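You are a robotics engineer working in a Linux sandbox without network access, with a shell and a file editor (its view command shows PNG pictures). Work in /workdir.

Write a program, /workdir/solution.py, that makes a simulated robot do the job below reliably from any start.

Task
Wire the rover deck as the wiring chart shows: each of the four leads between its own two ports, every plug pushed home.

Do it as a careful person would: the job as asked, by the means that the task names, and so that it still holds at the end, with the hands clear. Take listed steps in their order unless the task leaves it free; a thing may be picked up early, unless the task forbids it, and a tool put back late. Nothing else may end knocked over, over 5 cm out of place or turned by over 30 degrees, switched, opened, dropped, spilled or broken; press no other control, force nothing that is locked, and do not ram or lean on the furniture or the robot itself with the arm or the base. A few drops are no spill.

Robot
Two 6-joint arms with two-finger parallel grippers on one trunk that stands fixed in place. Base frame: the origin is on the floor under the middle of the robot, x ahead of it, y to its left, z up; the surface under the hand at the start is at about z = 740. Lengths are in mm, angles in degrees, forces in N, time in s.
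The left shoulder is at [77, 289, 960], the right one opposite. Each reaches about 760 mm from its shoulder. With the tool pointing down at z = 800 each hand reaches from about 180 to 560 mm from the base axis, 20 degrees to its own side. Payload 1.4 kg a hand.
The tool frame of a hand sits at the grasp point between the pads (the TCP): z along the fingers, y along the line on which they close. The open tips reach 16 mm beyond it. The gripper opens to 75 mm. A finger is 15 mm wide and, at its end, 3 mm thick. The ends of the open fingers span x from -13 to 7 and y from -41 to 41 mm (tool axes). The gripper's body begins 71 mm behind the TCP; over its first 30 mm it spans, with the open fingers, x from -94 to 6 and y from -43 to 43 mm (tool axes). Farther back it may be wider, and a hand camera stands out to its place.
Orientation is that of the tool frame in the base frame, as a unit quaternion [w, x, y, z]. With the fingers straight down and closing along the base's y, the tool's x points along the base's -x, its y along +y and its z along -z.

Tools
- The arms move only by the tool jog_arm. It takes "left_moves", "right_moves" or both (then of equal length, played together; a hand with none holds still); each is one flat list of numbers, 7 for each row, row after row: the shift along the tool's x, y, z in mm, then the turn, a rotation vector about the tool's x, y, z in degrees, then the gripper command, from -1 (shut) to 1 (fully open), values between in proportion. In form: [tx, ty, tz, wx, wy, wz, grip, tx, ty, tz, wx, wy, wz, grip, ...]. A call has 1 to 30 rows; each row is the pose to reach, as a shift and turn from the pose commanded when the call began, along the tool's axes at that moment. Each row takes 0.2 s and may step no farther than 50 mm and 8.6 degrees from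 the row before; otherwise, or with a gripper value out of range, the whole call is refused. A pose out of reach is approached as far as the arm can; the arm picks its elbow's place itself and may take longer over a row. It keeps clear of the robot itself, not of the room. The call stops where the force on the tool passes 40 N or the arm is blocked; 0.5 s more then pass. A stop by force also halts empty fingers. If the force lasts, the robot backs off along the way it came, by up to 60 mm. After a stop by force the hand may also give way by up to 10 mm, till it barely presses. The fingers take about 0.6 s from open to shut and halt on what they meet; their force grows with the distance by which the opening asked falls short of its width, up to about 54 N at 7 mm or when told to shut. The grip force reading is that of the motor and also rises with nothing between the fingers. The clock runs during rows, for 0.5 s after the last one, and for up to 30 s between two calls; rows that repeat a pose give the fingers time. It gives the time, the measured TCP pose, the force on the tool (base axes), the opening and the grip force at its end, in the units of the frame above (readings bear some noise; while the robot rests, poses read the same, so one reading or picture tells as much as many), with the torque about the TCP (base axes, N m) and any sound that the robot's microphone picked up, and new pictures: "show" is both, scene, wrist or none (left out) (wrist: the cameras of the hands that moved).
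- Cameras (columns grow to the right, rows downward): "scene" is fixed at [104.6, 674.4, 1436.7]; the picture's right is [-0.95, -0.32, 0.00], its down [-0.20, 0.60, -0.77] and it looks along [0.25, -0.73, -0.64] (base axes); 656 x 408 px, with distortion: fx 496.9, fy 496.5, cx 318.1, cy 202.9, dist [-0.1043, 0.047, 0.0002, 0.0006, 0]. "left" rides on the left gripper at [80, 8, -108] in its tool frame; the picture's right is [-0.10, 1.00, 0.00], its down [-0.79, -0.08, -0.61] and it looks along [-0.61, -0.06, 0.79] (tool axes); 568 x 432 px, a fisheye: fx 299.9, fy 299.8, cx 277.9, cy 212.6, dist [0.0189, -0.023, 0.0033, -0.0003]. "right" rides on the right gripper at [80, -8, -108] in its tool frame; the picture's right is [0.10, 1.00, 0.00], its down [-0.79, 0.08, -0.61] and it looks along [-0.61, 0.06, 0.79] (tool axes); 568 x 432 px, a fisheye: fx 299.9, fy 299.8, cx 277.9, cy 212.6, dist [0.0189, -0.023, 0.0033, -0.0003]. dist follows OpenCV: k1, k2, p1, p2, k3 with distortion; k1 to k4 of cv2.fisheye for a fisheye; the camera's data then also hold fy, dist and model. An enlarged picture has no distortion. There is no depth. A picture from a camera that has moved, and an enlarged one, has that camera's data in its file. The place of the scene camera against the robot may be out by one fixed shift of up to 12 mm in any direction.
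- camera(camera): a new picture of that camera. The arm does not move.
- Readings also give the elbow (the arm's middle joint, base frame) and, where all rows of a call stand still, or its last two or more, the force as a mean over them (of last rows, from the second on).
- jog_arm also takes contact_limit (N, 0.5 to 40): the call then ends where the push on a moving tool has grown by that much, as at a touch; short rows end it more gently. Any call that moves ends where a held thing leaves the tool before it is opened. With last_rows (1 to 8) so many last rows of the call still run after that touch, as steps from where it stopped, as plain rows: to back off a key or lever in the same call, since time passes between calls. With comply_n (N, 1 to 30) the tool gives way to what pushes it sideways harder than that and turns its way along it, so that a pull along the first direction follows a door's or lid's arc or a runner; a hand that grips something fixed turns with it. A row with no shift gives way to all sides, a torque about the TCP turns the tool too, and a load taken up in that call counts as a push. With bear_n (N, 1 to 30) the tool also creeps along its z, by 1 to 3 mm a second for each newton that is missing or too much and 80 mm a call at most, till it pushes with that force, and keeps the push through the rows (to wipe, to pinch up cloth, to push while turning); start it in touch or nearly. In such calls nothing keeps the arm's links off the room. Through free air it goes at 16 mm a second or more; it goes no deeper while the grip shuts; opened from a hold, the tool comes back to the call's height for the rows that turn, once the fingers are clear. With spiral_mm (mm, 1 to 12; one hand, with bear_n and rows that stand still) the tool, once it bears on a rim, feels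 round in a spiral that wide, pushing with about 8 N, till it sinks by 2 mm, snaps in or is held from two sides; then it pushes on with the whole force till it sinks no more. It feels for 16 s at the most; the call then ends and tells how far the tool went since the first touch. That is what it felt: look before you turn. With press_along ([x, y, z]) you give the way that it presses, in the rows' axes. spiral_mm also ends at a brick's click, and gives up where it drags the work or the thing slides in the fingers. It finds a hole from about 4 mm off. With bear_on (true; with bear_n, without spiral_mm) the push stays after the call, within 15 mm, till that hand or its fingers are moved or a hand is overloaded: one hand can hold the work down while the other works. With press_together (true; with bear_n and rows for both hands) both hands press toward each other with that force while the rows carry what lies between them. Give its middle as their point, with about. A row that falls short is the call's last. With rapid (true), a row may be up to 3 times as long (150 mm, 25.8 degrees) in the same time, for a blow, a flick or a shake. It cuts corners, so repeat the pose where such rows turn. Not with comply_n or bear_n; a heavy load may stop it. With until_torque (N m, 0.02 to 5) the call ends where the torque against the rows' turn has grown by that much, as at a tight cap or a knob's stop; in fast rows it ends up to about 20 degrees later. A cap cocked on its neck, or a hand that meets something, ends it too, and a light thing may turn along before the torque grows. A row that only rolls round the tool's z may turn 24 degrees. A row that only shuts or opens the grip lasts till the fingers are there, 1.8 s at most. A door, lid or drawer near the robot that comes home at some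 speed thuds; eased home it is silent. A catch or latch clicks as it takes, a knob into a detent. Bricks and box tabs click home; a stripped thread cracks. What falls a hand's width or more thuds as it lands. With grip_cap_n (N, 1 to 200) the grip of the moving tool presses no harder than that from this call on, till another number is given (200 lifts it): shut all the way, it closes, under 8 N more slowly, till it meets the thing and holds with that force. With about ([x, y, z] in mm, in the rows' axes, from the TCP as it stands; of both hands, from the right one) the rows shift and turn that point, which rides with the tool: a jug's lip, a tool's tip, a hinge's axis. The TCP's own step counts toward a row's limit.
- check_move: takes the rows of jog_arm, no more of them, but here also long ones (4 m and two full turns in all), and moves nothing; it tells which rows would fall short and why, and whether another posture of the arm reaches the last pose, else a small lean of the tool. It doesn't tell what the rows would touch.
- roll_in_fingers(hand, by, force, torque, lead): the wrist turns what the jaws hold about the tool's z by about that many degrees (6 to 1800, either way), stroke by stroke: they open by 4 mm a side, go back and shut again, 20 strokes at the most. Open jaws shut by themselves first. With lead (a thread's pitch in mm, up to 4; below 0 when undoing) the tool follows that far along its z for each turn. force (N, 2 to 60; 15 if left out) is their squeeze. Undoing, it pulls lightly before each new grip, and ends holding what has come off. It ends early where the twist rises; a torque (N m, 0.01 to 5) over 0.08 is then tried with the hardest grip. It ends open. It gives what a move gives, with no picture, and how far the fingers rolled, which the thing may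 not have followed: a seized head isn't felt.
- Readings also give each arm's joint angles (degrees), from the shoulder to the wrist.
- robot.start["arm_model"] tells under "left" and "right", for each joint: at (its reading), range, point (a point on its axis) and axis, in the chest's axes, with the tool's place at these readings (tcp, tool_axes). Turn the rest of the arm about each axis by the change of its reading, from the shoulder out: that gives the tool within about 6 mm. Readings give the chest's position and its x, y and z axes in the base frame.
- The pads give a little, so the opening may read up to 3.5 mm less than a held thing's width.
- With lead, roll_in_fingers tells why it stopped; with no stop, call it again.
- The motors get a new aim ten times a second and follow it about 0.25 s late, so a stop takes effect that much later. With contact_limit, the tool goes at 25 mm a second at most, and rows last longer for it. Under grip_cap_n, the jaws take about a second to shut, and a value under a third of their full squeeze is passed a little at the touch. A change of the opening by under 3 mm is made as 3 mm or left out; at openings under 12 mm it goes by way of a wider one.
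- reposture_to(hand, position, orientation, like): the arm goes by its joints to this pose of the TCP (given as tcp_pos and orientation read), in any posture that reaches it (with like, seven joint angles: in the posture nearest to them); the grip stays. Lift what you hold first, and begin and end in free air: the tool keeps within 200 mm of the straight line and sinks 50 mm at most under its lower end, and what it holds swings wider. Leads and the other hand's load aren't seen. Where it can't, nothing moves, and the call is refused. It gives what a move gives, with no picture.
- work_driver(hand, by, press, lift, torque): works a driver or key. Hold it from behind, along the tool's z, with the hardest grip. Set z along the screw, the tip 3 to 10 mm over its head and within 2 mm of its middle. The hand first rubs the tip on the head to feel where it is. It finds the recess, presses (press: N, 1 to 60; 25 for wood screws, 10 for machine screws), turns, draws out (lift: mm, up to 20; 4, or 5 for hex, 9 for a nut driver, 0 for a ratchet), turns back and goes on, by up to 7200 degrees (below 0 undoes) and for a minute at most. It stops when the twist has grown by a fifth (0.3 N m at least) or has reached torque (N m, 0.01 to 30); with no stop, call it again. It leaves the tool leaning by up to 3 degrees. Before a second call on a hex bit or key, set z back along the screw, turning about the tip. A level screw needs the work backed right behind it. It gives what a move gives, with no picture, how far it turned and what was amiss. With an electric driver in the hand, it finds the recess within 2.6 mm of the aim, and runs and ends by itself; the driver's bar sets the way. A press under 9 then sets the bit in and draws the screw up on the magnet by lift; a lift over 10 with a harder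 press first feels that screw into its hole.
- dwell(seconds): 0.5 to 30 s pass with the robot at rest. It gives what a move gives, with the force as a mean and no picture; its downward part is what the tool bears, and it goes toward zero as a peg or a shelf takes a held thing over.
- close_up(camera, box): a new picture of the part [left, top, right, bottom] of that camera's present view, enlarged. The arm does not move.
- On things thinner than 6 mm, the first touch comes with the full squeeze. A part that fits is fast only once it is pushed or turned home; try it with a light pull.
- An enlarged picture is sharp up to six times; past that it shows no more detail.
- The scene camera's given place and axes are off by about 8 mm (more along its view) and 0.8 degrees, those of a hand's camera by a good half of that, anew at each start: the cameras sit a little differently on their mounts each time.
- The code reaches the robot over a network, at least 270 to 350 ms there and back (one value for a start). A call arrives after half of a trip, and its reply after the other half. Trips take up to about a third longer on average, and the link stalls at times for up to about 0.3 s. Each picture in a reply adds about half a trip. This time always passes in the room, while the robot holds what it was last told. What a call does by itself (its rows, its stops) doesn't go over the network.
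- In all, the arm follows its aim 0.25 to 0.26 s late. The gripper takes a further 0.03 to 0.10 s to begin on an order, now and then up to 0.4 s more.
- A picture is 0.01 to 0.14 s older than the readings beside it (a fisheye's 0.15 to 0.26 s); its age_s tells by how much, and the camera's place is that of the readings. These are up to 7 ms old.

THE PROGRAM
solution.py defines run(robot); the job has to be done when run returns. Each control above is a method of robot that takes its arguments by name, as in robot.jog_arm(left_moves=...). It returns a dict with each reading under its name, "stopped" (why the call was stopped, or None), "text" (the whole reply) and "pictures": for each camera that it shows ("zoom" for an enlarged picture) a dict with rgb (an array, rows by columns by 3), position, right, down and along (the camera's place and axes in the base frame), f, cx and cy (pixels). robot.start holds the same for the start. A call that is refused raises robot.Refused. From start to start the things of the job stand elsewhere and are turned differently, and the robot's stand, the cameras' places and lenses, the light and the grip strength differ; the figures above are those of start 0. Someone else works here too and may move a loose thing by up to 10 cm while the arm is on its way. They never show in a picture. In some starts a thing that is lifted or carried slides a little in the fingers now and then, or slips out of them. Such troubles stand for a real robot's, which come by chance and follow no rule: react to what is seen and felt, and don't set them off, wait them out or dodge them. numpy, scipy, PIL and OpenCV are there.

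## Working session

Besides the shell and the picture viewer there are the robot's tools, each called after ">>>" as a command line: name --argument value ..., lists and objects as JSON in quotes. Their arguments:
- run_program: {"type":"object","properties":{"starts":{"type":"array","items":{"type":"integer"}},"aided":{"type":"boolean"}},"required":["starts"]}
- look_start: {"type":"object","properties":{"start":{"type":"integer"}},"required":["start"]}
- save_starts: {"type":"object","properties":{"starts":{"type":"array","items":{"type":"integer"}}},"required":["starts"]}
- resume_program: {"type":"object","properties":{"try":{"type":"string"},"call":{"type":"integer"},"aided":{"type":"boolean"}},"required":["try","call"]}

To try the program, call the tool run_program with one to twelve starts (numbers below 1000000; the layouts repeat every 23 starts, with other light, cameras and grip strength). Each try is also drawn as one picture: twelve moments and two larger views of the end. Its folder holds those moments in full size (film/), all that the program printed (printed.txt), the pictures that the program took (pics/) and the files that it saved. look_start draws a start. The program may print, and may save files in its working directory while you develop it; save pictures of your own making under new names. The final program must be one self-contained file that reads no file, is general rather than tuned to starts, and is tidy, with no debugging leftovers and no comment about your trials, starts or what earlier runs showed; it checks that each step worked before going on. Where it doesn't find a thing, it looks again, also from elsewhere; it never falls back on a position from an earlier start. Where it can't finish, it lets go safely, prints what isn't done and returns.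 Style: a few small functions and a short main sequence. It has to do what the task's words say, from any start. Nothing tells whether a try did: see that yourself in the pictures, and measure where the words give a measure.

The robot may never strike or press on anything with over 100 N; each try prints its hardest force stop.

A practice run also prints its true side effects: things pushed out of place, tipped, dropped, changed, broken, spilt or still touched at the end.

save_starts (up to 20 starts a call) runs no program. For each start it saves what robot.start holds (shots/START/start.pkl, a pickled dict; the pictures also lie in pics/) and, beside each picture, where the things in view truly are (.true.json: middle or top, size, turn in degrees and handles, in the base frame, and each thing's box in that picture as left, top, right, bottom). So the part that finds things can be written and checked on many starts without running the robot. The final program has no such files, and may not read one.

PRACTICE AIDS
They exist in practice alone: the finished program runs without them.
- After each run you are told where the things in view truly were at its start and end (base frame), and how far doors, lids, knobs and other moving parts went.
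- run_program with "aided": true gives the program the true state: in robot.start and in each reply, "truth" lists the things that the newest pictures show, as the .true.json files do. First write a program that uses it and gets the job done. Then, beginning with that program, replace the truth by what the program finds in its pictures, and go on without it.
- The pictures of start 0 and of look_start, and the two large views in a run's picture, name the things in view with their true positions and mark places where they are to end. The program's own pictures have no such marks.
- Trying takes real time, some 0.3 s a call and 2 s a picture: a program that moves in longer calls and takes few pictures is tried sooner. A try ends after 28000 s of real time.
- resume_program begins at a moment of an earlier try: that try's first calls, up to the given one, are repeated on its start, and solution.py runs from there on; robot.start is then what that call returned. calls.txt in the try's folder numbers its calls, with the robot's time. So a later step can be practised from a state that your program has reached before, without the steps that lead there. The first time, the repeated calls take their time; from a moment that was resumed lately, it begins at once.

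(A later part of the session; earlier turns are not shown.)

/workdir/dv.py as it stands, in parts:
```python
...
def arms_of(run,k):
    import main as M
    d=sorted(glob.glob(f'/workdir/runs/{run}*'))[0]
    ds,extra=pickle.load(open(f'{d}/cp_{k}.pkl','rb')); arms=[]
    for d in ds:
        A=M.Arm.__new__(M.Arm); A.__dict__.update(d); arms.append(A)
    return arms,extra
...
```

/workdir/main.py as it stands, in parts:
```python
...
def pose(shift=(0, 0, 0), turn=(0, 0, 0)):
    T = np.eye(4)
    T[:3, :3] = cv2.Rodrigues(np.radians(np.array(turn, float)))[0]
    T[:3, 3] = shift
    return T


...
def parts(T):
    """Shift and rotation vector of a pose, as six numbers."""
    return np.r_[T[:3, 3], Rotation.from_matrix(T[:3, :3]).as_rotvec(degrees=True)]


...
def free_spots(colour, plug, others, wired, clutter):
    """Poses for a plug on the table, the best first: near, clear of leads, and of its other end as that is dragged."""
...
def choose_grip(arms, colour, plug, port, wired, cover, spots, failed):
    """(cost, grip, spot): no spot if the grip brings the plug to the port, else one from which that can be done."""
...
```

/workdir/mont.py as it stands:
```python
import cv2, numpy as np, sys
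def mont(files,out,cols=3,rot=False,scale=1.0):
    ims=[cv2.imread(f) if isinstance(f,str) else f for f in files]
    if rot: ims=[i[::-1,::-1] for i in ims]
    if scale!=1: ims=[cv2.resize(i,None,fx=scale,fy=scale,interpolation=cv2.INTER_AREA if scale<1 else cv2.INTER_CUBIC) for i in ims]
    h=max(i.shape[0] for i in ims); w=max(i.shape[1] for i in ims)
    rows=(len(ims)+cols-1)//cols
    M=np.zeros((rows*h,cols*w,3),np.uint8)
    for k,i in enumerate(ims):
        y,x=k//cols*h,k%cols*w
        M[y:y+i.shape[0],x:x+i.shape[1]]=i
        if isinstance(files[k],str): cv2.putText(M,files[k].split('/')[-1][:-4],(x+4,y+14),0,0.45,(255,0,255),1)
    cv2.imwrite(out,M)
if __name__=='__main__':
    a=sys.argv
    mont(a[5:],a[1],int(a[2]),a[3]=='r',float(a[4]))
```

```bash
cd /workdir && cat t7.py | head -20
```

```text
from dv import *
from main import *
out={}
for s in range(23):
    st=pickle.load(open(f'shots/{s}/start.pkl','rb'))
    best=None
    for cam in ('left','right','scene'):
        v=View(st['pictures'][cam])
        d=rough_deck(v,pose((0,0,740)))
        if d is None: continue
        deck=pose((0,0,740))@d
        c0=v.camera; v.camera=inv(deck)@c0
        ok=False
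        try: ok=cam!='scene' and first_fix(v)
        except Exception as e: pass
        if ok: deck=c0@inv(v.camera)
        best=(best or [])+[(cam,ok,parts(deck)[[0,1,5]])]
    T=json.load(open(f'shots/{s}/pics/000_scene.true.json'))['things']
    P=[(t['name'][0],t['centre'],t['yaw']) for t in T if 'plug' in t['name']]
    m=np.median([b[2] for b in best],0); D=pose((m[0],m[1],740),(0,0,m[2]))
```

```bash
cd /workdir && cat > t9.py <<'EOF'
from dv import *
from main import *
import time
arms,_=arms_of('027_start10',0)
for c,port,y,sg in (('green','DRIVER: SERIAL',-60,1),('blue','CAMERA: DATA',60,-1)):
  for x in (-14,-20,-28,-38,-55,-75):
    row=[]
    for h in (55,70,88,105,122):
        t=time.time(); plug=pose((x,y,6),(0,0,h*sg))
        try: p,g,spot=choose_grip(arms,c,plug,port,{},np.zeros((0,3)),free_spots(c,plug,[plug@pose((0,45*sg,0))],{},np.zeros((0,3))),[])
        except Trouble: row.append('none'); continue
        row.append('%s%.0f'%(g.arm.side[0],p)+('' if spot is None else '>%d,%d,%d'%tuple(parts(spot)[[0,1,5]]))+(' %.0fs'%(time.time()-t) if time.time()-t>3 else ''))
    print(c,x,row)
EOF
python3 t9.py
```

```text
green -14 ['r5', 'r13', 'none', 'none', 'none']
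green -20 ['r3', 'r5', 'none', 'l53>-106,-11,75', 'l53>-126,-61,75']
green -28 ['r0', 'r2', 'r5', 'r16', 'r35>-126,-61,75']
green -38 ['r0', 'r0', 'r2', 'r8', 'r30>-86,13,75']
green -55 ['r0', 'r0', 'r0', 'r3', 'r11']
green -75 ['r0', 'r0', 'r0', 'r3', 'r6']
blue -14 ['l8', 'l39>-86,-38,-75', 'none', 'none', 'none']
blue -20 ['l3', 'l5', 'none', 'none', 'r53>-126,61,-75']
blue -28 ['l0', 'l2', 'l5', 'l35>-126,11,-75', 'l35>-126,61,-75']
blue -38 ['l0', 'l0', 'l3', 'l8', 'l32>-146,61,-75']
blue -55 ['l0', 'l0', 'l0', 'l3', 'l11']
blue -75 ['l0', 'l0', 'l0', 'l3', 'l6']
```

>>> run_program --starts '[4,15,19,21,0,1,2,3,5,6]'

```text
start 4: the program ran to its end; ended at 778 s after 364 calls; force stops 0; side effects: none; picture: runs/030_start4/film.png
truly, at the start (base frame, mm): red deck lead middle [322.0, 87.0, 743.0]; red plug middle [282.0, -17.0, 746.0], turned 171.0 degrees; red plug middle [327.0, -24.0, 746.0], turned 171.0 degrees; blue deck lead middle [369.0, 180.0, 743.0]; blue plug middle [385.0, 69.0, 746.0], turned -162.0 degrees; blue plug middle [428.0, 85.0, 746.0], turned -160.0 degrees; green deck lead middle [456.0, -276.0, 743.0]; green plug middle [382.0, -189.0, 746.0], turned 28.0 degrees; green plug middle [423.0, -167.0, 746.0], turned 28.0 degrees; yellow deck lead middle [316.0, -301.0, 743.0]; yellow plug middle [259.0, -192.0, 747.0], turned 17.0 degrees; yellow plug middle [303.0, -179.0, 747.0], turned 17.0 degrees
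truly, at the end (base frame, mm): red deck lead middle [365.0, 130.0, 759.0]; red plug middle [466.0, 50.0, 776.0], turned -89.0 degrees; red plug middle [466.0, 212.0, 776.0], turned -89.0 degrees; blue deck lead middle [365.0, 56.0, 759.0]; blue plug middle [466.0, -30.0, 776.0], turned -91.0 degrees; blue plug middle [466.0, 125.0, 776.0], turned -90.0 degrees; green deck lead middle [367.0, -166.0, 759.0]; green plug middle [468.0, -70.0, 776.0], turned -89.0 degrees; green plug middle [468.0, -222.0, 776.0], turned -90.0 degrees; yellow deck lead middle [362.0, -195.0, 760.0]; yellow plug middle [468.0, -110.0, 776.0], turned -90.0 degrees; yellow plug middle [468.0, -310.0, 777.0], turned -91.0 degrees; gps receiver middle [410.0, 470.0, 748.0], turned -90.0 degrees; teal mailer right inner wall middle [374.0, 567.0, 741.0], turned to 0.0 degrees (shut 90.0, open 0.0); teal mailer right wall top middle [374.0, 599.0, 741.0], turned to 0.0 degrees (shut 90.0, open 0.0); teal mailer right front ear middle [291.0, 641.0, 741.0], turned to -0.0 degrees (shut 90.0, open 0.0)
truly, parts that move: teal mailer right inner wall turns from 90 (shut) to 0 (open) degrees: 0 at the start, 0 to 0 on the way, 0 at the end; teal mailer right wall top turns from 90 (shut) to 0 (open) degrees: 0 at the start, 0 to 0 on the way, 0 at the end; teal mailer right front ear turns from 90 (shut) to 0 (open) degrees: -0 at the start, -0 to -0 on the way, -0 at the end

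start 15: the program ran to its end; ended at 807 s after 372 calls; force stops 0; side effects: none; picture: runs/030_start15/film.png
truly, at the start (base frame, mm): red deck lead middle [438.0, 107.0, 743.0]; red plug middle [414.0, 14.0, 746.0], turned 154.0 degrees; red plug middle [456.0, -6.0, 746.0], turned 154.0 degrees; blue deck lead middle [498.0, 201.0, 743.0]; blue plug middle [458.0, 97.0, 746.0], turned 171.0 degrees; blue plug middle [503.0, 90.0, 746.0], turned 171.0 degrees; green deck lead middle [480.0, -203.0, 743.0]; green plug middle [421.0, -105.0, 746.0], turned 19.0 degrees; green plug middle [465.0, -90.0, 746.0], turned 19.0 degrees; yellow deck lead middle [374.0, -172.0, 743.0]; yellow plug middle [315.0, -64.0, 747.0], turned 18.0 degrees; yellow plug middle [359.0, -50.0, 747.0], turned 18.0 degrees
truly, at the end (base frame, mm): red deck lead middle [423.0, 159.0, 760.0]; red plug middle [516.0, 100.0, 776.0], turned -89.0 degrees; red plug middle [516.0, 262.0, 776.0], turned -89.0 degrees; blue deck lead middle [421.0, 118.0, 761.0]; blue plug middle [516.0, 20.0, 776.0], turned -91.0 degrees; blue plug middle [516.0, 175.0, 776.0], turned -89.0 degrees; green deck lead middle [427.0, -124.0, 758.0]; green plug middle [518.0, -20.0, 776.0], turned -100.0 degrees; green plug middle [519.0, -172.0, 776.0], turned -90.0 degrees; yellow deck lead middle [408.0, -161.0, 759.0]; yellow plug middle [518.0, -60.0, 776.0], turned -90.0 degrees; yellow plug middle [518.0, -260.0, 776.0], turned -90.0 degrees; gps receiver middle [460.0, 520.0, 748.0], turned -90.0 degrees; teal mailer right inner wall middle [423.0, 617.0, 741.0], turned to 0.0 degrees (shut 90.0, open 0.0); teal mailer right wall top middle [423.0, 649.0, 741.0],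 turned to 0.0 degrees (shut 90.0, open 0.0); teal mailer right front ear middle [341.0, 691.0, 741.0], turned to -0.0 degrees (shut 90.0, open 0.0)
truly, parts that move: teal mailer right inner wall turns from 90 (shut) to 0 (open) degrees: 0 at the start, 0 to 0 on the way, 0 at the end; teal mailer right wall top turns from 90 (shut) to 0 (open) degrees: 0 at the start, 0 to 0 on the way, 0 at the end; teal mailer right front ear turns from 90 (shut) to 0 (open) degrees: -0 at the start, -0 to -0 on the way, -0 at the end
Trying again: the blue plug has slipped
Trying again: the right hand is held back

start 19: the program ran to its end; ended at 902 s after 430 calls; force stops 0; side effects: none; picture: runs/030_start19/film.png
truly, at the start (base frame, mm): red deck lead middle [304.0, 281.0, 743.0]; red plug middle [338.0, 174.0, 746.0], turned -150.0 degrees; red plug middle [378.0, 197.0, 746.0], turned -150.0 degrees; blue deck lead middle [478.0, 204.0, 743.0]; blue plug middle [431.0, 103.0, 746.0], turned 167.0 degrees; blue plug middle [476.0, 93.0, 746.0], turned 167.0 degrees; green deck lead middle [442.0, -152.0, 744.0]; green plug middle [473.0, -43.0, 746.0], turned -27.0 degrees; green plug middle [513.0, -63.0, 746.0], turned -28.0 degrees; yellow deck lead middle [382.0, -186.0, 744.0]; yellow plug middle [312.0, -80.0, 747.0], turned 24.0 degrees; yellow plug middle [357.0, -71.0, 747.0], turned 26.0 degrees
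truly, at the end (base frame, mm): red deck lead middle [415.0, 181.0, 760.0]; red plug middle [516.0, 100.0, 776.0], turned -89.0 degrees; red plug middle [516.0, 262.0, 776.0], turned -89.0 degrees; blue deck lead middle [414.0, 97.0, 759.0]; blue plug middle [516.0, 20.0, 776.0], turned -90.0 degrees; blue plug middle [516.0, 175.0, 776.0], turned -89.0 degrees; green deck lead middle [414.0, -95.0, 759.0]; green plug middle [518.0, -20.0, 776.0], turned -90.0 degrees; green plug middle [518.0, -172.0, 776.0], turned -90.0 degrees; yellow deck lead middle [408.0, -159.0, 758.0]; yellow plug middle [518.0, -60.0, 776.0], turned -91.0 degrees; yellow plug middle [518.0, -259.0, 776.0], turned -91.0 degrees; gps receiver middle [460.0, 520.0, 748.0], turned -90.0 degrees; teal mailer right inner wall middle [423.0, 617.0, 741.0], turned to 0.0 degrees (shut 90.0, open 0.0); teal mailer right wall top middle [423.0, 649.0, 741.0], turned to 0.0 degrees (shut 90.0, open 0.0); teal mailer right front ear middle [341.0, 691.0, 741.0], turned to -0.0 degrees (shut 90.0, open 0.0)
truly, parts that move: teal mailer right inner wall turns from 90 (shut) to 0 (open) degrees: 0 at the start, 0 to 0 on the way, 0 at the end; teal mailer right wall top turns from 90 (shut) to 0 (open) degrees: 0 at the start, 0 to 0 on the way, 0 at the end; teal mailer right front ear turns from 90 (shut) to 0 (open) degrees: -0 at the start, -0 to -0 on the way, -0 at the end
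Trying again: the blue plug is not where it was
Trying again: the blue plug is not where it was

start 21: the program ran to its end; ended at 861 s after 408 calls; force stops 1, the hardest at 40 N; side effects: none; picture: runs/030_start21/film.png
truly, at the start (base frame, mm): red deck lead middle [396.0, 159.0, 743.0]; red plug middle [337.0, 64.0, 746.0], turned 160.0 degrees; red plug middle [380.0, 48.0, 746.0], turned 160.0 degrees; blue deck lead middle [483.0, 121.0, 743.0]; blue plug middle [453.0, 13.0, 746.0], turned 176.0 degrees; blue plug middle [499.0, 10.0, 746.0], turned 176.0 degrees; green deck lead middle [440.0, -247.0, 743.0]; green plug middle [448.0, -134.0, 746.0], turned -16.0 degrees; green plug middle [492.0, -146.0, 746.0], turned -16.0 degrees; yellow deck lead middle [326.0, -173.0, 743.0]; yellow plug middle [328.0, -50.0, 747.0], turned -12.0 degrees; yellow plug middle [373.0, -59.0, 747.0], turned -12.0 degrees
truly, at the end (base frame, mm): red deck lead middle [415.0, 182.0, 760.0]; red plug middle [516.0, 100.0, 776.0], turned -89.0 degrees; red plug middle [516.0, 262.0, 776.0], turned -90.0 degrees; blue deck lead middle [416.0, 110.0, 762.0]; blue plug middle [516.0, 20.0, 776.0], turned -90.0 degrees; blue plug middle [515.0, 174.0, 776.0], turned -87.0 degrees; green deck lead middle [417.0, -116.0, 760.0]; green plug middle [518.0, -20.0, 776.0], turned -89.0 degrees; green plug middle [518.0, -172.0, 776.0], turned -90.0 degrees; yellow deck lead middle [412.0, -145.0, 760.0]; yellow plug middle [518.0, -60.0, 776.0], turned -91.0 degrees; yellow plug middle [518.0, -260.0, 776.0], turned -90.0 degrees; gps receiver middle [460.0, 520.0, 748.0], turned -90.0 degrees; teal mailer right inner wall middle [423.0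, 617.0, 741.0], turned to 0.0 degrees (shut 90.0, open 0.0); teal mailer right wall top middle [423.0, 649.0, 741.0], turned to 0.0 degrees (shut 90.0, open 0.0); teal mailer right front ear middle [341.0, 691.0, 741.0], turned to -0.0 degrees (shut 90.0, open 0.0)
truly, parts that move: teal mailer right inner wall turns from 90 (shut) to 0 (open) degrees: 0 at the start, 0 to 0 on the way, 0 at the end; teal mailer right wall top turns from 90 (shut) to 0 (open) degrees: 0 at the start, 0 to 0 on the way, 0 at the end; teal mailer right front ear turns from 90 (shut) to 0 (open) degrees: -0 at the start, -0 to -0 on the way, -0 at the end; teal mailer right outer wall turns from 90 (shut) to 0 (open) degrees: -0 at the start, -0 to -0 on the way, -0 at the end
Trying again: the blue plug is not where it was

start 0: the program ran to its end; ended at 952 s after 425 calls; force stops 1, the hardest at 40 N; side effects: none; picture: runs/030_start0/film.png
truly, at the start (base frame, mm): red deck lead middle [283.0, 155.0, 743.0]; red plug middle [250.0, 48.0, 746.0], turned 175.0 degrees; red plug middle [296.0, 44.0, 746.0], turned 175.0 degrees; blue deck lead middle [380.0, 186.0, 743.0]; blue plug middle [393.0, 76.0, 746.0], turned -161.0 degrees; blue plug middle [436.0, 90.0, 746.0], turned -161.0 degrees; green deck lead middle [422.0, -109.0, 743.0]; green plug middle [403.0, 4.0, 746.0], turned -2.0 degrees; green plug middle [449.0, 2.0, 746.0], turned -2.0 degrees; yellow deck lead middle [237.0, -233.0, 742.0]; yellow plug middle [270.0, -115.0, 747.0], turned -26.0 degrees; yellow plug middle [311.0, -135.0, 747.0], turned -26.0 degrees
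truly, at the end (base frame, mm): red deck lead middle [365.0, 181.0, 759.0]; red plug middle [466.0, 100.0, 776.0], turned -90.0 degrees; red plug middle [466.0, 262.0, 776.0], turned -90.0 degrees; blue deck lead middle [364.0, 97.0, 758.0]; blue plug middle [466.0, 20.0, 776.0], turned -90.0 degrees; blue plug middle [466.0, 175.0, 776.0], turned -89.0 degrees; green deck lead middle [434.0, -161.0, 775.0]; green plug middle [468.0, -20.0, 776.0], turned -88.0 degrees; green plug middle [468.0, -172.0, 776.0], turned -89.0 degrees; yellow deck lead middle [358.0, -159.0, 759.0]; yellow plug middle [468.0, -60.0, 777.0], turned -90.0 degrees; yellow plug middle [468.0, -259.0, 776.0], turned -92.0 degrees; gps receiver middle [410.0, 520.0, 748.0], turned -90.0 degrees; teal mailer right inner wall middle [373.0, 617.0, 741.0], turned to 0.0 degrees (shut 90.0, open 0.0); teal mailer right wall top middle [373.0, 649.0, 741.0], turned to 0.0 degrees (shut 90.0, open 0.0); teal mailer right front ear middle [291.0, 691.0, 741.0], turned to -0.0 degrees (shut 90.0, open 0.0)
truly, parts that move: teal mailer right inner wall turns from 90 (shut) to 0 (open) degrees: 0 at the start, 0 to 0 on the way, 0 at the end; teal mailer right wall top turns from 90 (shut) to 0 (open) degrees: 0 at the start, 0 to 0 on the way, 0 at the end; teal mailer right front ear turns from 90 (shut) to 0 (open) degrees: -0 at the start, -0 to -0 on the way, -0 at the end; teal mailer right outer wall turns from 90 (shut) to 0 (open) degrees: -0 at the start, -0 to -0 on the way, -0 at the end
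Trying again: the right arm was stopped: stopped in row 1 (right hand): the force on the tool passed its limit at 40 N (the readings are from after the stop); the commanded pose is now the measured one

start 1: the program ran to its end; ended at 693 s after 333 calls; force stops 1, the hardest at 46 N; side effects: none; picture: runs/030_start1/film.png
truly, at the start (base frame, mm): red deck lead middle [391.0, 102.0, 743.0]; red plug middle [366.0, 15.0, 746.0], turned 146.0 degrees; red plug middle [404.0, -11.0, 746.0], turned 146.0 degrees; blue deck lead middle [418.0, 193.0, 743.0]; blue plug middle [419.0, 81.0, 746.0], turned -168.0 degrees; blue plug middle [463.0, 91.0, 746.0], turned -168.0 degrees; green deck lead middle [439.0, -215.0, 743.0]; green plug middle [469.0, -105.0, 746.0], turned -29.0 degrees; green plug middle [511.0, -127.0, 746.0], turned -27.0 degrees; yellow deck lead middle [383.0, -204.0, 744.0]; yellow plug middle [376.0, -83.0, 747.0], turned -4.0 degrees; yellow plug middle [421.0, -86.0, 747.0], turned -9.0 degrees; gps receiver middle [460.0, 470.0, 748.0], turned -90.0 degrees; teal mailer right inner wall middle [424.0, 567.0, 741.0], turned to 0.0 degrees (shut 90.0, open 0.0); teal mailer right front ear middle [341.0, 641.0, 741.0], turned to -0.0 degrees (shut 90.0, open 0.0); teal mailer right wall top middle [424.0, 599.0, 741.0], turned to 0.0 degrees (shut 90.0, open 0.0)
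truly, at the end (base frame, mm): red deck lead middle [389.0, 103.0, 743.0]; red plug middle [366.0, 15.0, 746.0], turned 146.0 degrees; red plug middle [404.0, -11.0, 746.0], turned 150.0 degrees; blue deck lead middle [412.0, 48.0, 762.0]; blue plug middle [516.0, -30.0, 776.0], turned -91.0 degrees; blue plug middle [515.0, 125.0, 776.0], turned -88.0 degrees; green deck lead middle [417.0, -158.0, 754.0]; green plug middle [518.0, -70.0, 776.0], turned -90.0 degrees; green plug middle [518.0, -222.0, 776.0], turned -90.0 degrees; yellow deck lead middle [397.0, -133.0, 763.0]; yellow plug middle [518.0, -110.0, 776.0], turned -90.0 degrees; yellow plug middle [463.0, -47.0, 750.0], turned -10.0 degrees; gps receiver middle [460.0, 470.0, 748.0], turned -90.0 degrees; teal mailer right inner wall middle [424.0, 567.0, 741.0], turned to 0.0 degrees (shut 90.0, open 0.0); teal mailer right wall top middle [424.0, 599.0, 741.0], turned to 0.0 degrees (shut 90.0, open 0.0); teal mailer right front ear middle [341.0, 641.0, 741.0], turned to -0.0 degrees (shut 90.0, open 0.0)
truly, parts that move: teal mailer right inner wall turns from 90 (shut) to 0 (open) degrees: 0 at the start, 0 to 0 on the way, 0 at the end; teal mailer right front ear turns from 90 (shut) to 0 (open) degrees: -0 at the start, -0 to -0 on the way, -0 at the end; teal mailer right wall top turns from 90 (shut) to 0 (open) degrees: 0 at the start, 0 to 0 on the way, 0 at the end
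Trying again: the fingers did not close on the yellow plug alone
Trying again: the right arm was stopped: stopped in row 4 (right hand): the force on the tool passed its limit at 46 N (the readings are from after the stop); the commanded pose is now the measured one
Trying again: the fingers did not close on the yellow plug alone
Trying again: the fingers did not close on the yellow plug alone
Trying again: the fingers did not close on the yellow plug alone

start 2: the program ran to its end; ended at 776 s after 375 calls; force stops 0; side effects: none; picture: runs/030_start2/film.png
truly, at the start (base frame, mm): red deck lead middle [265.0, 289.0, 743.0]; red plug middle [258.0, 177.0, 746.0], turned -172.0 degrees; red plug middle [303.0, 184.0, 746.0], turned -172.0 degrees; blue deck lead middle [459.0, 196.0, 743.0]; blue plug middle [382.0, 115.0, 746.0], turned 149.0 degrees; blue plug middle [421.0, 91.0, 746.0], turned 148.0 degrees; green deck lead middle [426.0, -199.0, 743.0]; green plug middle [369.0, -101.0, 746.0], turned 19.0 degrees; green plug middle [412.0, -86.0, 746.0], turned 19.0 degrees; yellow deck lead middle [281.0, -132.0, 743.0]; yellow plug middle [279.0, -9.0, 747.0], turned -10.0 degrees; yellow plug middle [324.0, -17.0, 747.0], turned -10.0 degrees
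truly, at the end (base frame, mm): red deck lead middle [365.0, 231.0, 759.0]; red plug middle [466.0, 150.0, 776.0], turned -90.0 degrees; red plug middle [466.0, 312.0, 776.0], turned -90.0 degrees; blue deck lead middle [435.0, 176.0, 754.0]; blue plug middle [466.0, 70.0, 776.0], turned -90.0 degrees; blue plug middle [465.0, 225.0, 777.0], turned -89.0 degrees; green deck lead middle [367.0, -66.0, 760.0]; green plug middle [468.0, 30.0, 776.0], turned -89.0 degrees; green plug middle [468.0, -122.0, 776.0], turned -90.0 degrees; yellow deck lead middle [361.0, -96.0, 760.0]; yellow plug middle [468.0, -10.0, 776.0], turned -90.0 degrees; yellow plug middle [468.0, -210.0, 776.0], turned -90.0 degrees; gps receiver middle [410.0, 570.0, 748.0], turned -90.0 degrees; teal mailer right inner wall middle [374.0, 667.0, 741.0], turned to 0.0 degrees (shut 90.0, open 0.0); teal mailer right wall top middle [374.0, 699.0, 741.0], turned to 0.0 degrees (shut 90.0, open 0.0)
truly, parts that move: teal mailer right inner wall turns from 90 (shut) to 0 (open) degrees: 0 at the start, 0 to 0 on the way, 0 at the end; teal mailer right wall top turns from 90 (shut) to 0 (open) degrees: 0 at the start, 0 to 0 on the way, 0 at the end; teal mailer right front ear turns from 90 (shut) to 0 (open) degrees: -0 at the start, -0 to -0 on the way, -0 at the end; teal mailer right outer wall turns from 90 (shut) to 0 (open) degrees: -0 at the start, -0 to -0 on the way, -0 at the end

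start 3: the program ran to its end; ended at 727 s after 361 calls; force stops 0; side effects: none; picture: runs/030_start3/film.png
truly, at the start (base frame, mm): red deck lead middle [305.0, 217.0, 743.0]; red plug middle [254.0, 118.0, 746.0], turned 165.0 degrees; red plug middle [298.0, 106.0, 746.0], turned 165.0 degrees; blue deck lead middle [399.0, 209.0, 743.0]; blue plug middle [367.0, 102.0, 746.0], turned 175.0 degrees; blue plug middle [413.0, 99.0, 746.0], turned 175.0 degrees; green deck lead middle [456.0, -168.0, 743.0]; green plug middle [403.0, -67.0, 746.0], turned 16.0 degrees; green plug middle [447.0, -55.0, 746.0], turned 16.0 degrees; yellow deck lead middle [247.0, -140.0, 743.0]; yellow plug middle [282.0, -22.0, 747.0], turned -28.0 degrees; yellow plug middle [323.0, -44.0, 747.0], turned -28.0 degrees; gps receiver middle [410.0, 570.0, 748.0], turned -90.0 degrees
truly, at the end (base frame, mm): red deck lead middle [365.0, 231.0, 759.0]; red plug middle [466.0, 150.0, 776.0], turned -90.0 degrees; red plug middle [466.0, 312.0, 776.0], turned -89.0 degrees; blue deck lead middle [363.0, 149.0, 759.0]; blue plug middle [466.0, 70.0, 776.0], turned -90.0 degrees; blue plug middle [465.0, 225.0, 776.0], turned -88.0 degrees; green deck lead middle [433.0, -111.0, 776.0]; green plug middle [468.0, 30.0, 776.0], turned -88.0 degrees; green plug middle [468.0, -122.0, 776.0], turned -89.0 degrees; yellow deck lead middle [358.0, -109.0, 758.0]; yellow plug middle [468.0, -10.0, 776.0], turned -90.0 degrees; yellow plug middle [468.0, -209.0, 776.0], turned -92.0 degrees; gps receiver middle [410.0, 570.0, 748.0], turned -90.0 degrees; teal mailer right inner wall middle [373.0, 667.0, 741.0], turned to 0.0 degrees (shut 90.0, open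 0.0); teal mailer right wall top middle [373.0, 699.0, 741.0], turned to 0.0 degrees (shut 90.0, open 0.0)
truly, parts that move: teal mailer right inner wall turns from 90 (shut) to 0 (open) degrees: 0 at the start, 0 to 0 on the way, 0 at the end; teal mailer right wall top turns from 90 (shut) to 0 (open) degrees: 0 at the start, 0 to 0 on the way, 0 at the end; teal mailer right outer wall turns from 90 (shut) to 0 (open) degrees: -0 at the start, -0 to -0 on the way, -0 at the end

start 5: the program ran to its end; ended at 930 s after 440 calls; force stops 1, the hardest at 40 N; side effects: none; picture: runs/030_start5/film.png
truly, at the start (base frame, mm): red deck lead middle [425.0, 377.0, 743.0]; red plug middle [400.0, 268.0, 746.0], turned 179.0 degrees; red plug middle [446.0, 267.0, 746.0], turned 179.0 degrees; blue deck lead middle [474.0, 252.0, 744.0]; blue plug middle [459.0, 144.0, 746.0], turned -179.0 degrees; blue plug middle [505.0, 145.0, 746.0], turned -179.0 degrees; green deck lead middle [393.0, -33.0, 743.0]; green plug middle [406.0, 78.0, 746.0], turned -18.0 degrees; green plug middle [449.0, 69.0, 746.0], turned -18.0 degrees; yellow deck lead middle [269.0, -55.0, 740.0]; yellow plug middle [312.0, 72.0, 747.0], turned -21.0 degrees; yellow plug middle [347.0, 24.0, 747.0], turned -25.0 degrees
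truly, at the end (base frame, mm): red deck lead middle [417.0, 266.0, 761.0]; red plug middle [516.0, 200.0, 776.0], turned -90.0 degrees; red plug middle [516.0, 362.0, 776.0], turned -90.0 degrees; blue deck lead middle [420.0, 223.0, 760.0]; blue plug middle [516.0, 120.0, 776.0], turned -91.0 degrees; blue plug middle [515.0, 275.0, 776.0], turned -89.0 degrees; green deck lead middle [430.0, -37.0, 775.0]; green plug middle [518.0, 80.0, 776.0], turned -89.0 degrees; green plug middle [517.0, -72.0, 776.0], turned -90.0 degrees; yellow deck lead middle [368.0, 69.0, 753.0]; yellow plug middle [518.0, 40.0, 776.0], turned -90.0 degrees; yellow plug middle [381.0, -39.0, 747.0], turned -126.0 degrees; gps receiver middle [460.0, 620.0, 748.0], turned -90.0 degrees
truly, parts that move: teal mailer right inner wall turns from 90 (shut) to 0 (open) degrees: 0 at the start, 0 to 0 on the way, 0 at the end; teal mailer right wall top turns from 90 (shut) to 0 (open) degrees: 0 at the start, 0 to 0 on the way, 0 at the end
Trying again: the blue plug has slipped
Trying again: the left arm was stopped: stopped in row 1 (left hand): the force on the tool passed its limit at 40 N (the readings are from after the stop); the commanded pose is now the measured one
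Trying again: the fingers did not close on the blue plug alone
Trying again: the right hand is held back
Trying again: the right hand is held back

start 6: the program ran to its end; ended at 757 s after 352 calls; force stops 1, the hardest at 40 N; side effects: none; picture: runs/030_start6/film.png
truly, at the start (base frame, mm): red deck lead middle [325.0, 300.0, 743.0]; red plug middle [281.0, 198.0, 746.0], turned 169.0 degrees; red plug middle [326.0, 188.0, 746.0], turned 169.0 degrees; blue deck lead middle [469.0, 258.0, 743.0]; blue plug middle [393.0, 176.0, 746.0], turned 149.0 degrees; blue plug middle [433.0, 152.0, 746.0], turned 149.0 degrees; green deck lead middle [472.0, -22.0, 743.0]; green plug middle [395.0, 62.0, 746.0], turned 31.0 degrees; green plug middle [434.0, 85.0, 746.0], turned 31.0 degrees; yellow deck lead middle [312.0, -60.0, 743.0]; yellow plug middle [280.0, 59.0, 747.0], turned 4.0 degrees; yellow plug middle [326.0, 62.0, 747.0], turned 4.0 degrees; gps receiver middle [410.0, 620.0, 748.0], turned -90.0 degrees
truly, at the end (base frame, mm): red deck lead middle [365.0, 281.0, 759.0]; red plug middle [466.0, 200.0, 776.0], turned -89.0 degrees; red plug middle [466.0, 362.0, 776.0], turned -89.0 degrees; blue deck lead middle [435.0, 224.0, 754.0]; blue plug middle [466.0, 120.0, 776.0], turned -90.0 degrees; blue plug middle [465.0, 274.0, 777.0], turned -88.0 degrees; green deck lead middle [440.0, -20.0, 753.0]; green plug middle [468.0, 80.0, 776.0], turned -90.0 degrees; green plug middle [468.0, -72.0, 776.0], turned -90.0 degrees; yellow deck lead middle [358.0, -60.0, 758.0]; yellow plug middle [468.0, 40.0, 776.0], turned -90.0 degrees; yellow plug middle [468.0, -160.0, 776.0], turned -91.0 degrees; gps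 receiver middle [410.0, 620.0, 748.0], turned -90.0 degrees; teal mailer right inner wall middle [373.0, 717.0, 741.0], turned to 0.0 degrees (shut 90.0, open 0.0)
truly, parts that move: teal mailer right inner wall turns from 90 (shut) to 0 (open) degrees: 0 at the start, 0 to 0 on the way, 0 at the end; teal mailer right wall top turns from 90 (shut) to 0 (open) degrees: 0 at the start, 0 to 0 on the way, 0 at the end
```

```bash
cd /workdir && ls && ls runs | tail -15 && wc -l src/*.py && cat build.sh
```

```text
S.npy
__pycache__
build.sh
cal0.py
cal1.py
cal2.py
cal3.py
cal4.py
cat.py
dev.py
dv.py
e1.py
e2.py
e3.py
e4.py
e5.py
e6.py
e7.py
e8.py
e9.py
ent.py
font.py
full.py
full_src.py
fv.py
jb.py
lg.sh
lib.py
main.py
mont.py
old_src_025
old_src_027
pics
pose0.pkl
pv.py
res.py
runs
shots
solution.py
src
start0
sub.py
t1.py
t2.py
t3.py
t4.py
t5.py
t6.py
t7.py
t8.py
t9.py
tr.py
v
x1.py
027_start20
027_start21
027_start4
028_start15
029_start15
030_start0
030_start1
030_start15
030_start19
030_start2
030_start21
030_start3
030_start4
030_start5
030_start6
  113 src/a_base.py
  130 src/b_deck.py
  192 src/c_arm.py
  140 src/d_setup.py
  148 src/e_plug.py
  222 src/f_plan.py
  279 src/g_work.py
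   46 src/z_dev.py
 1270 total
cat src/[a-y]_*.py > full_src.py
grep -v '# DEV$' full_src.py > main.py
if [ "$1" = final ]; then cp main.py solution.py; else cat full_src.py src/z_dev.py $1 > solution.py; fi
if [ -n "$2" ]; then echo "_STATE = '$(base64 -w0 $2)'" >> solution.py; fi
```

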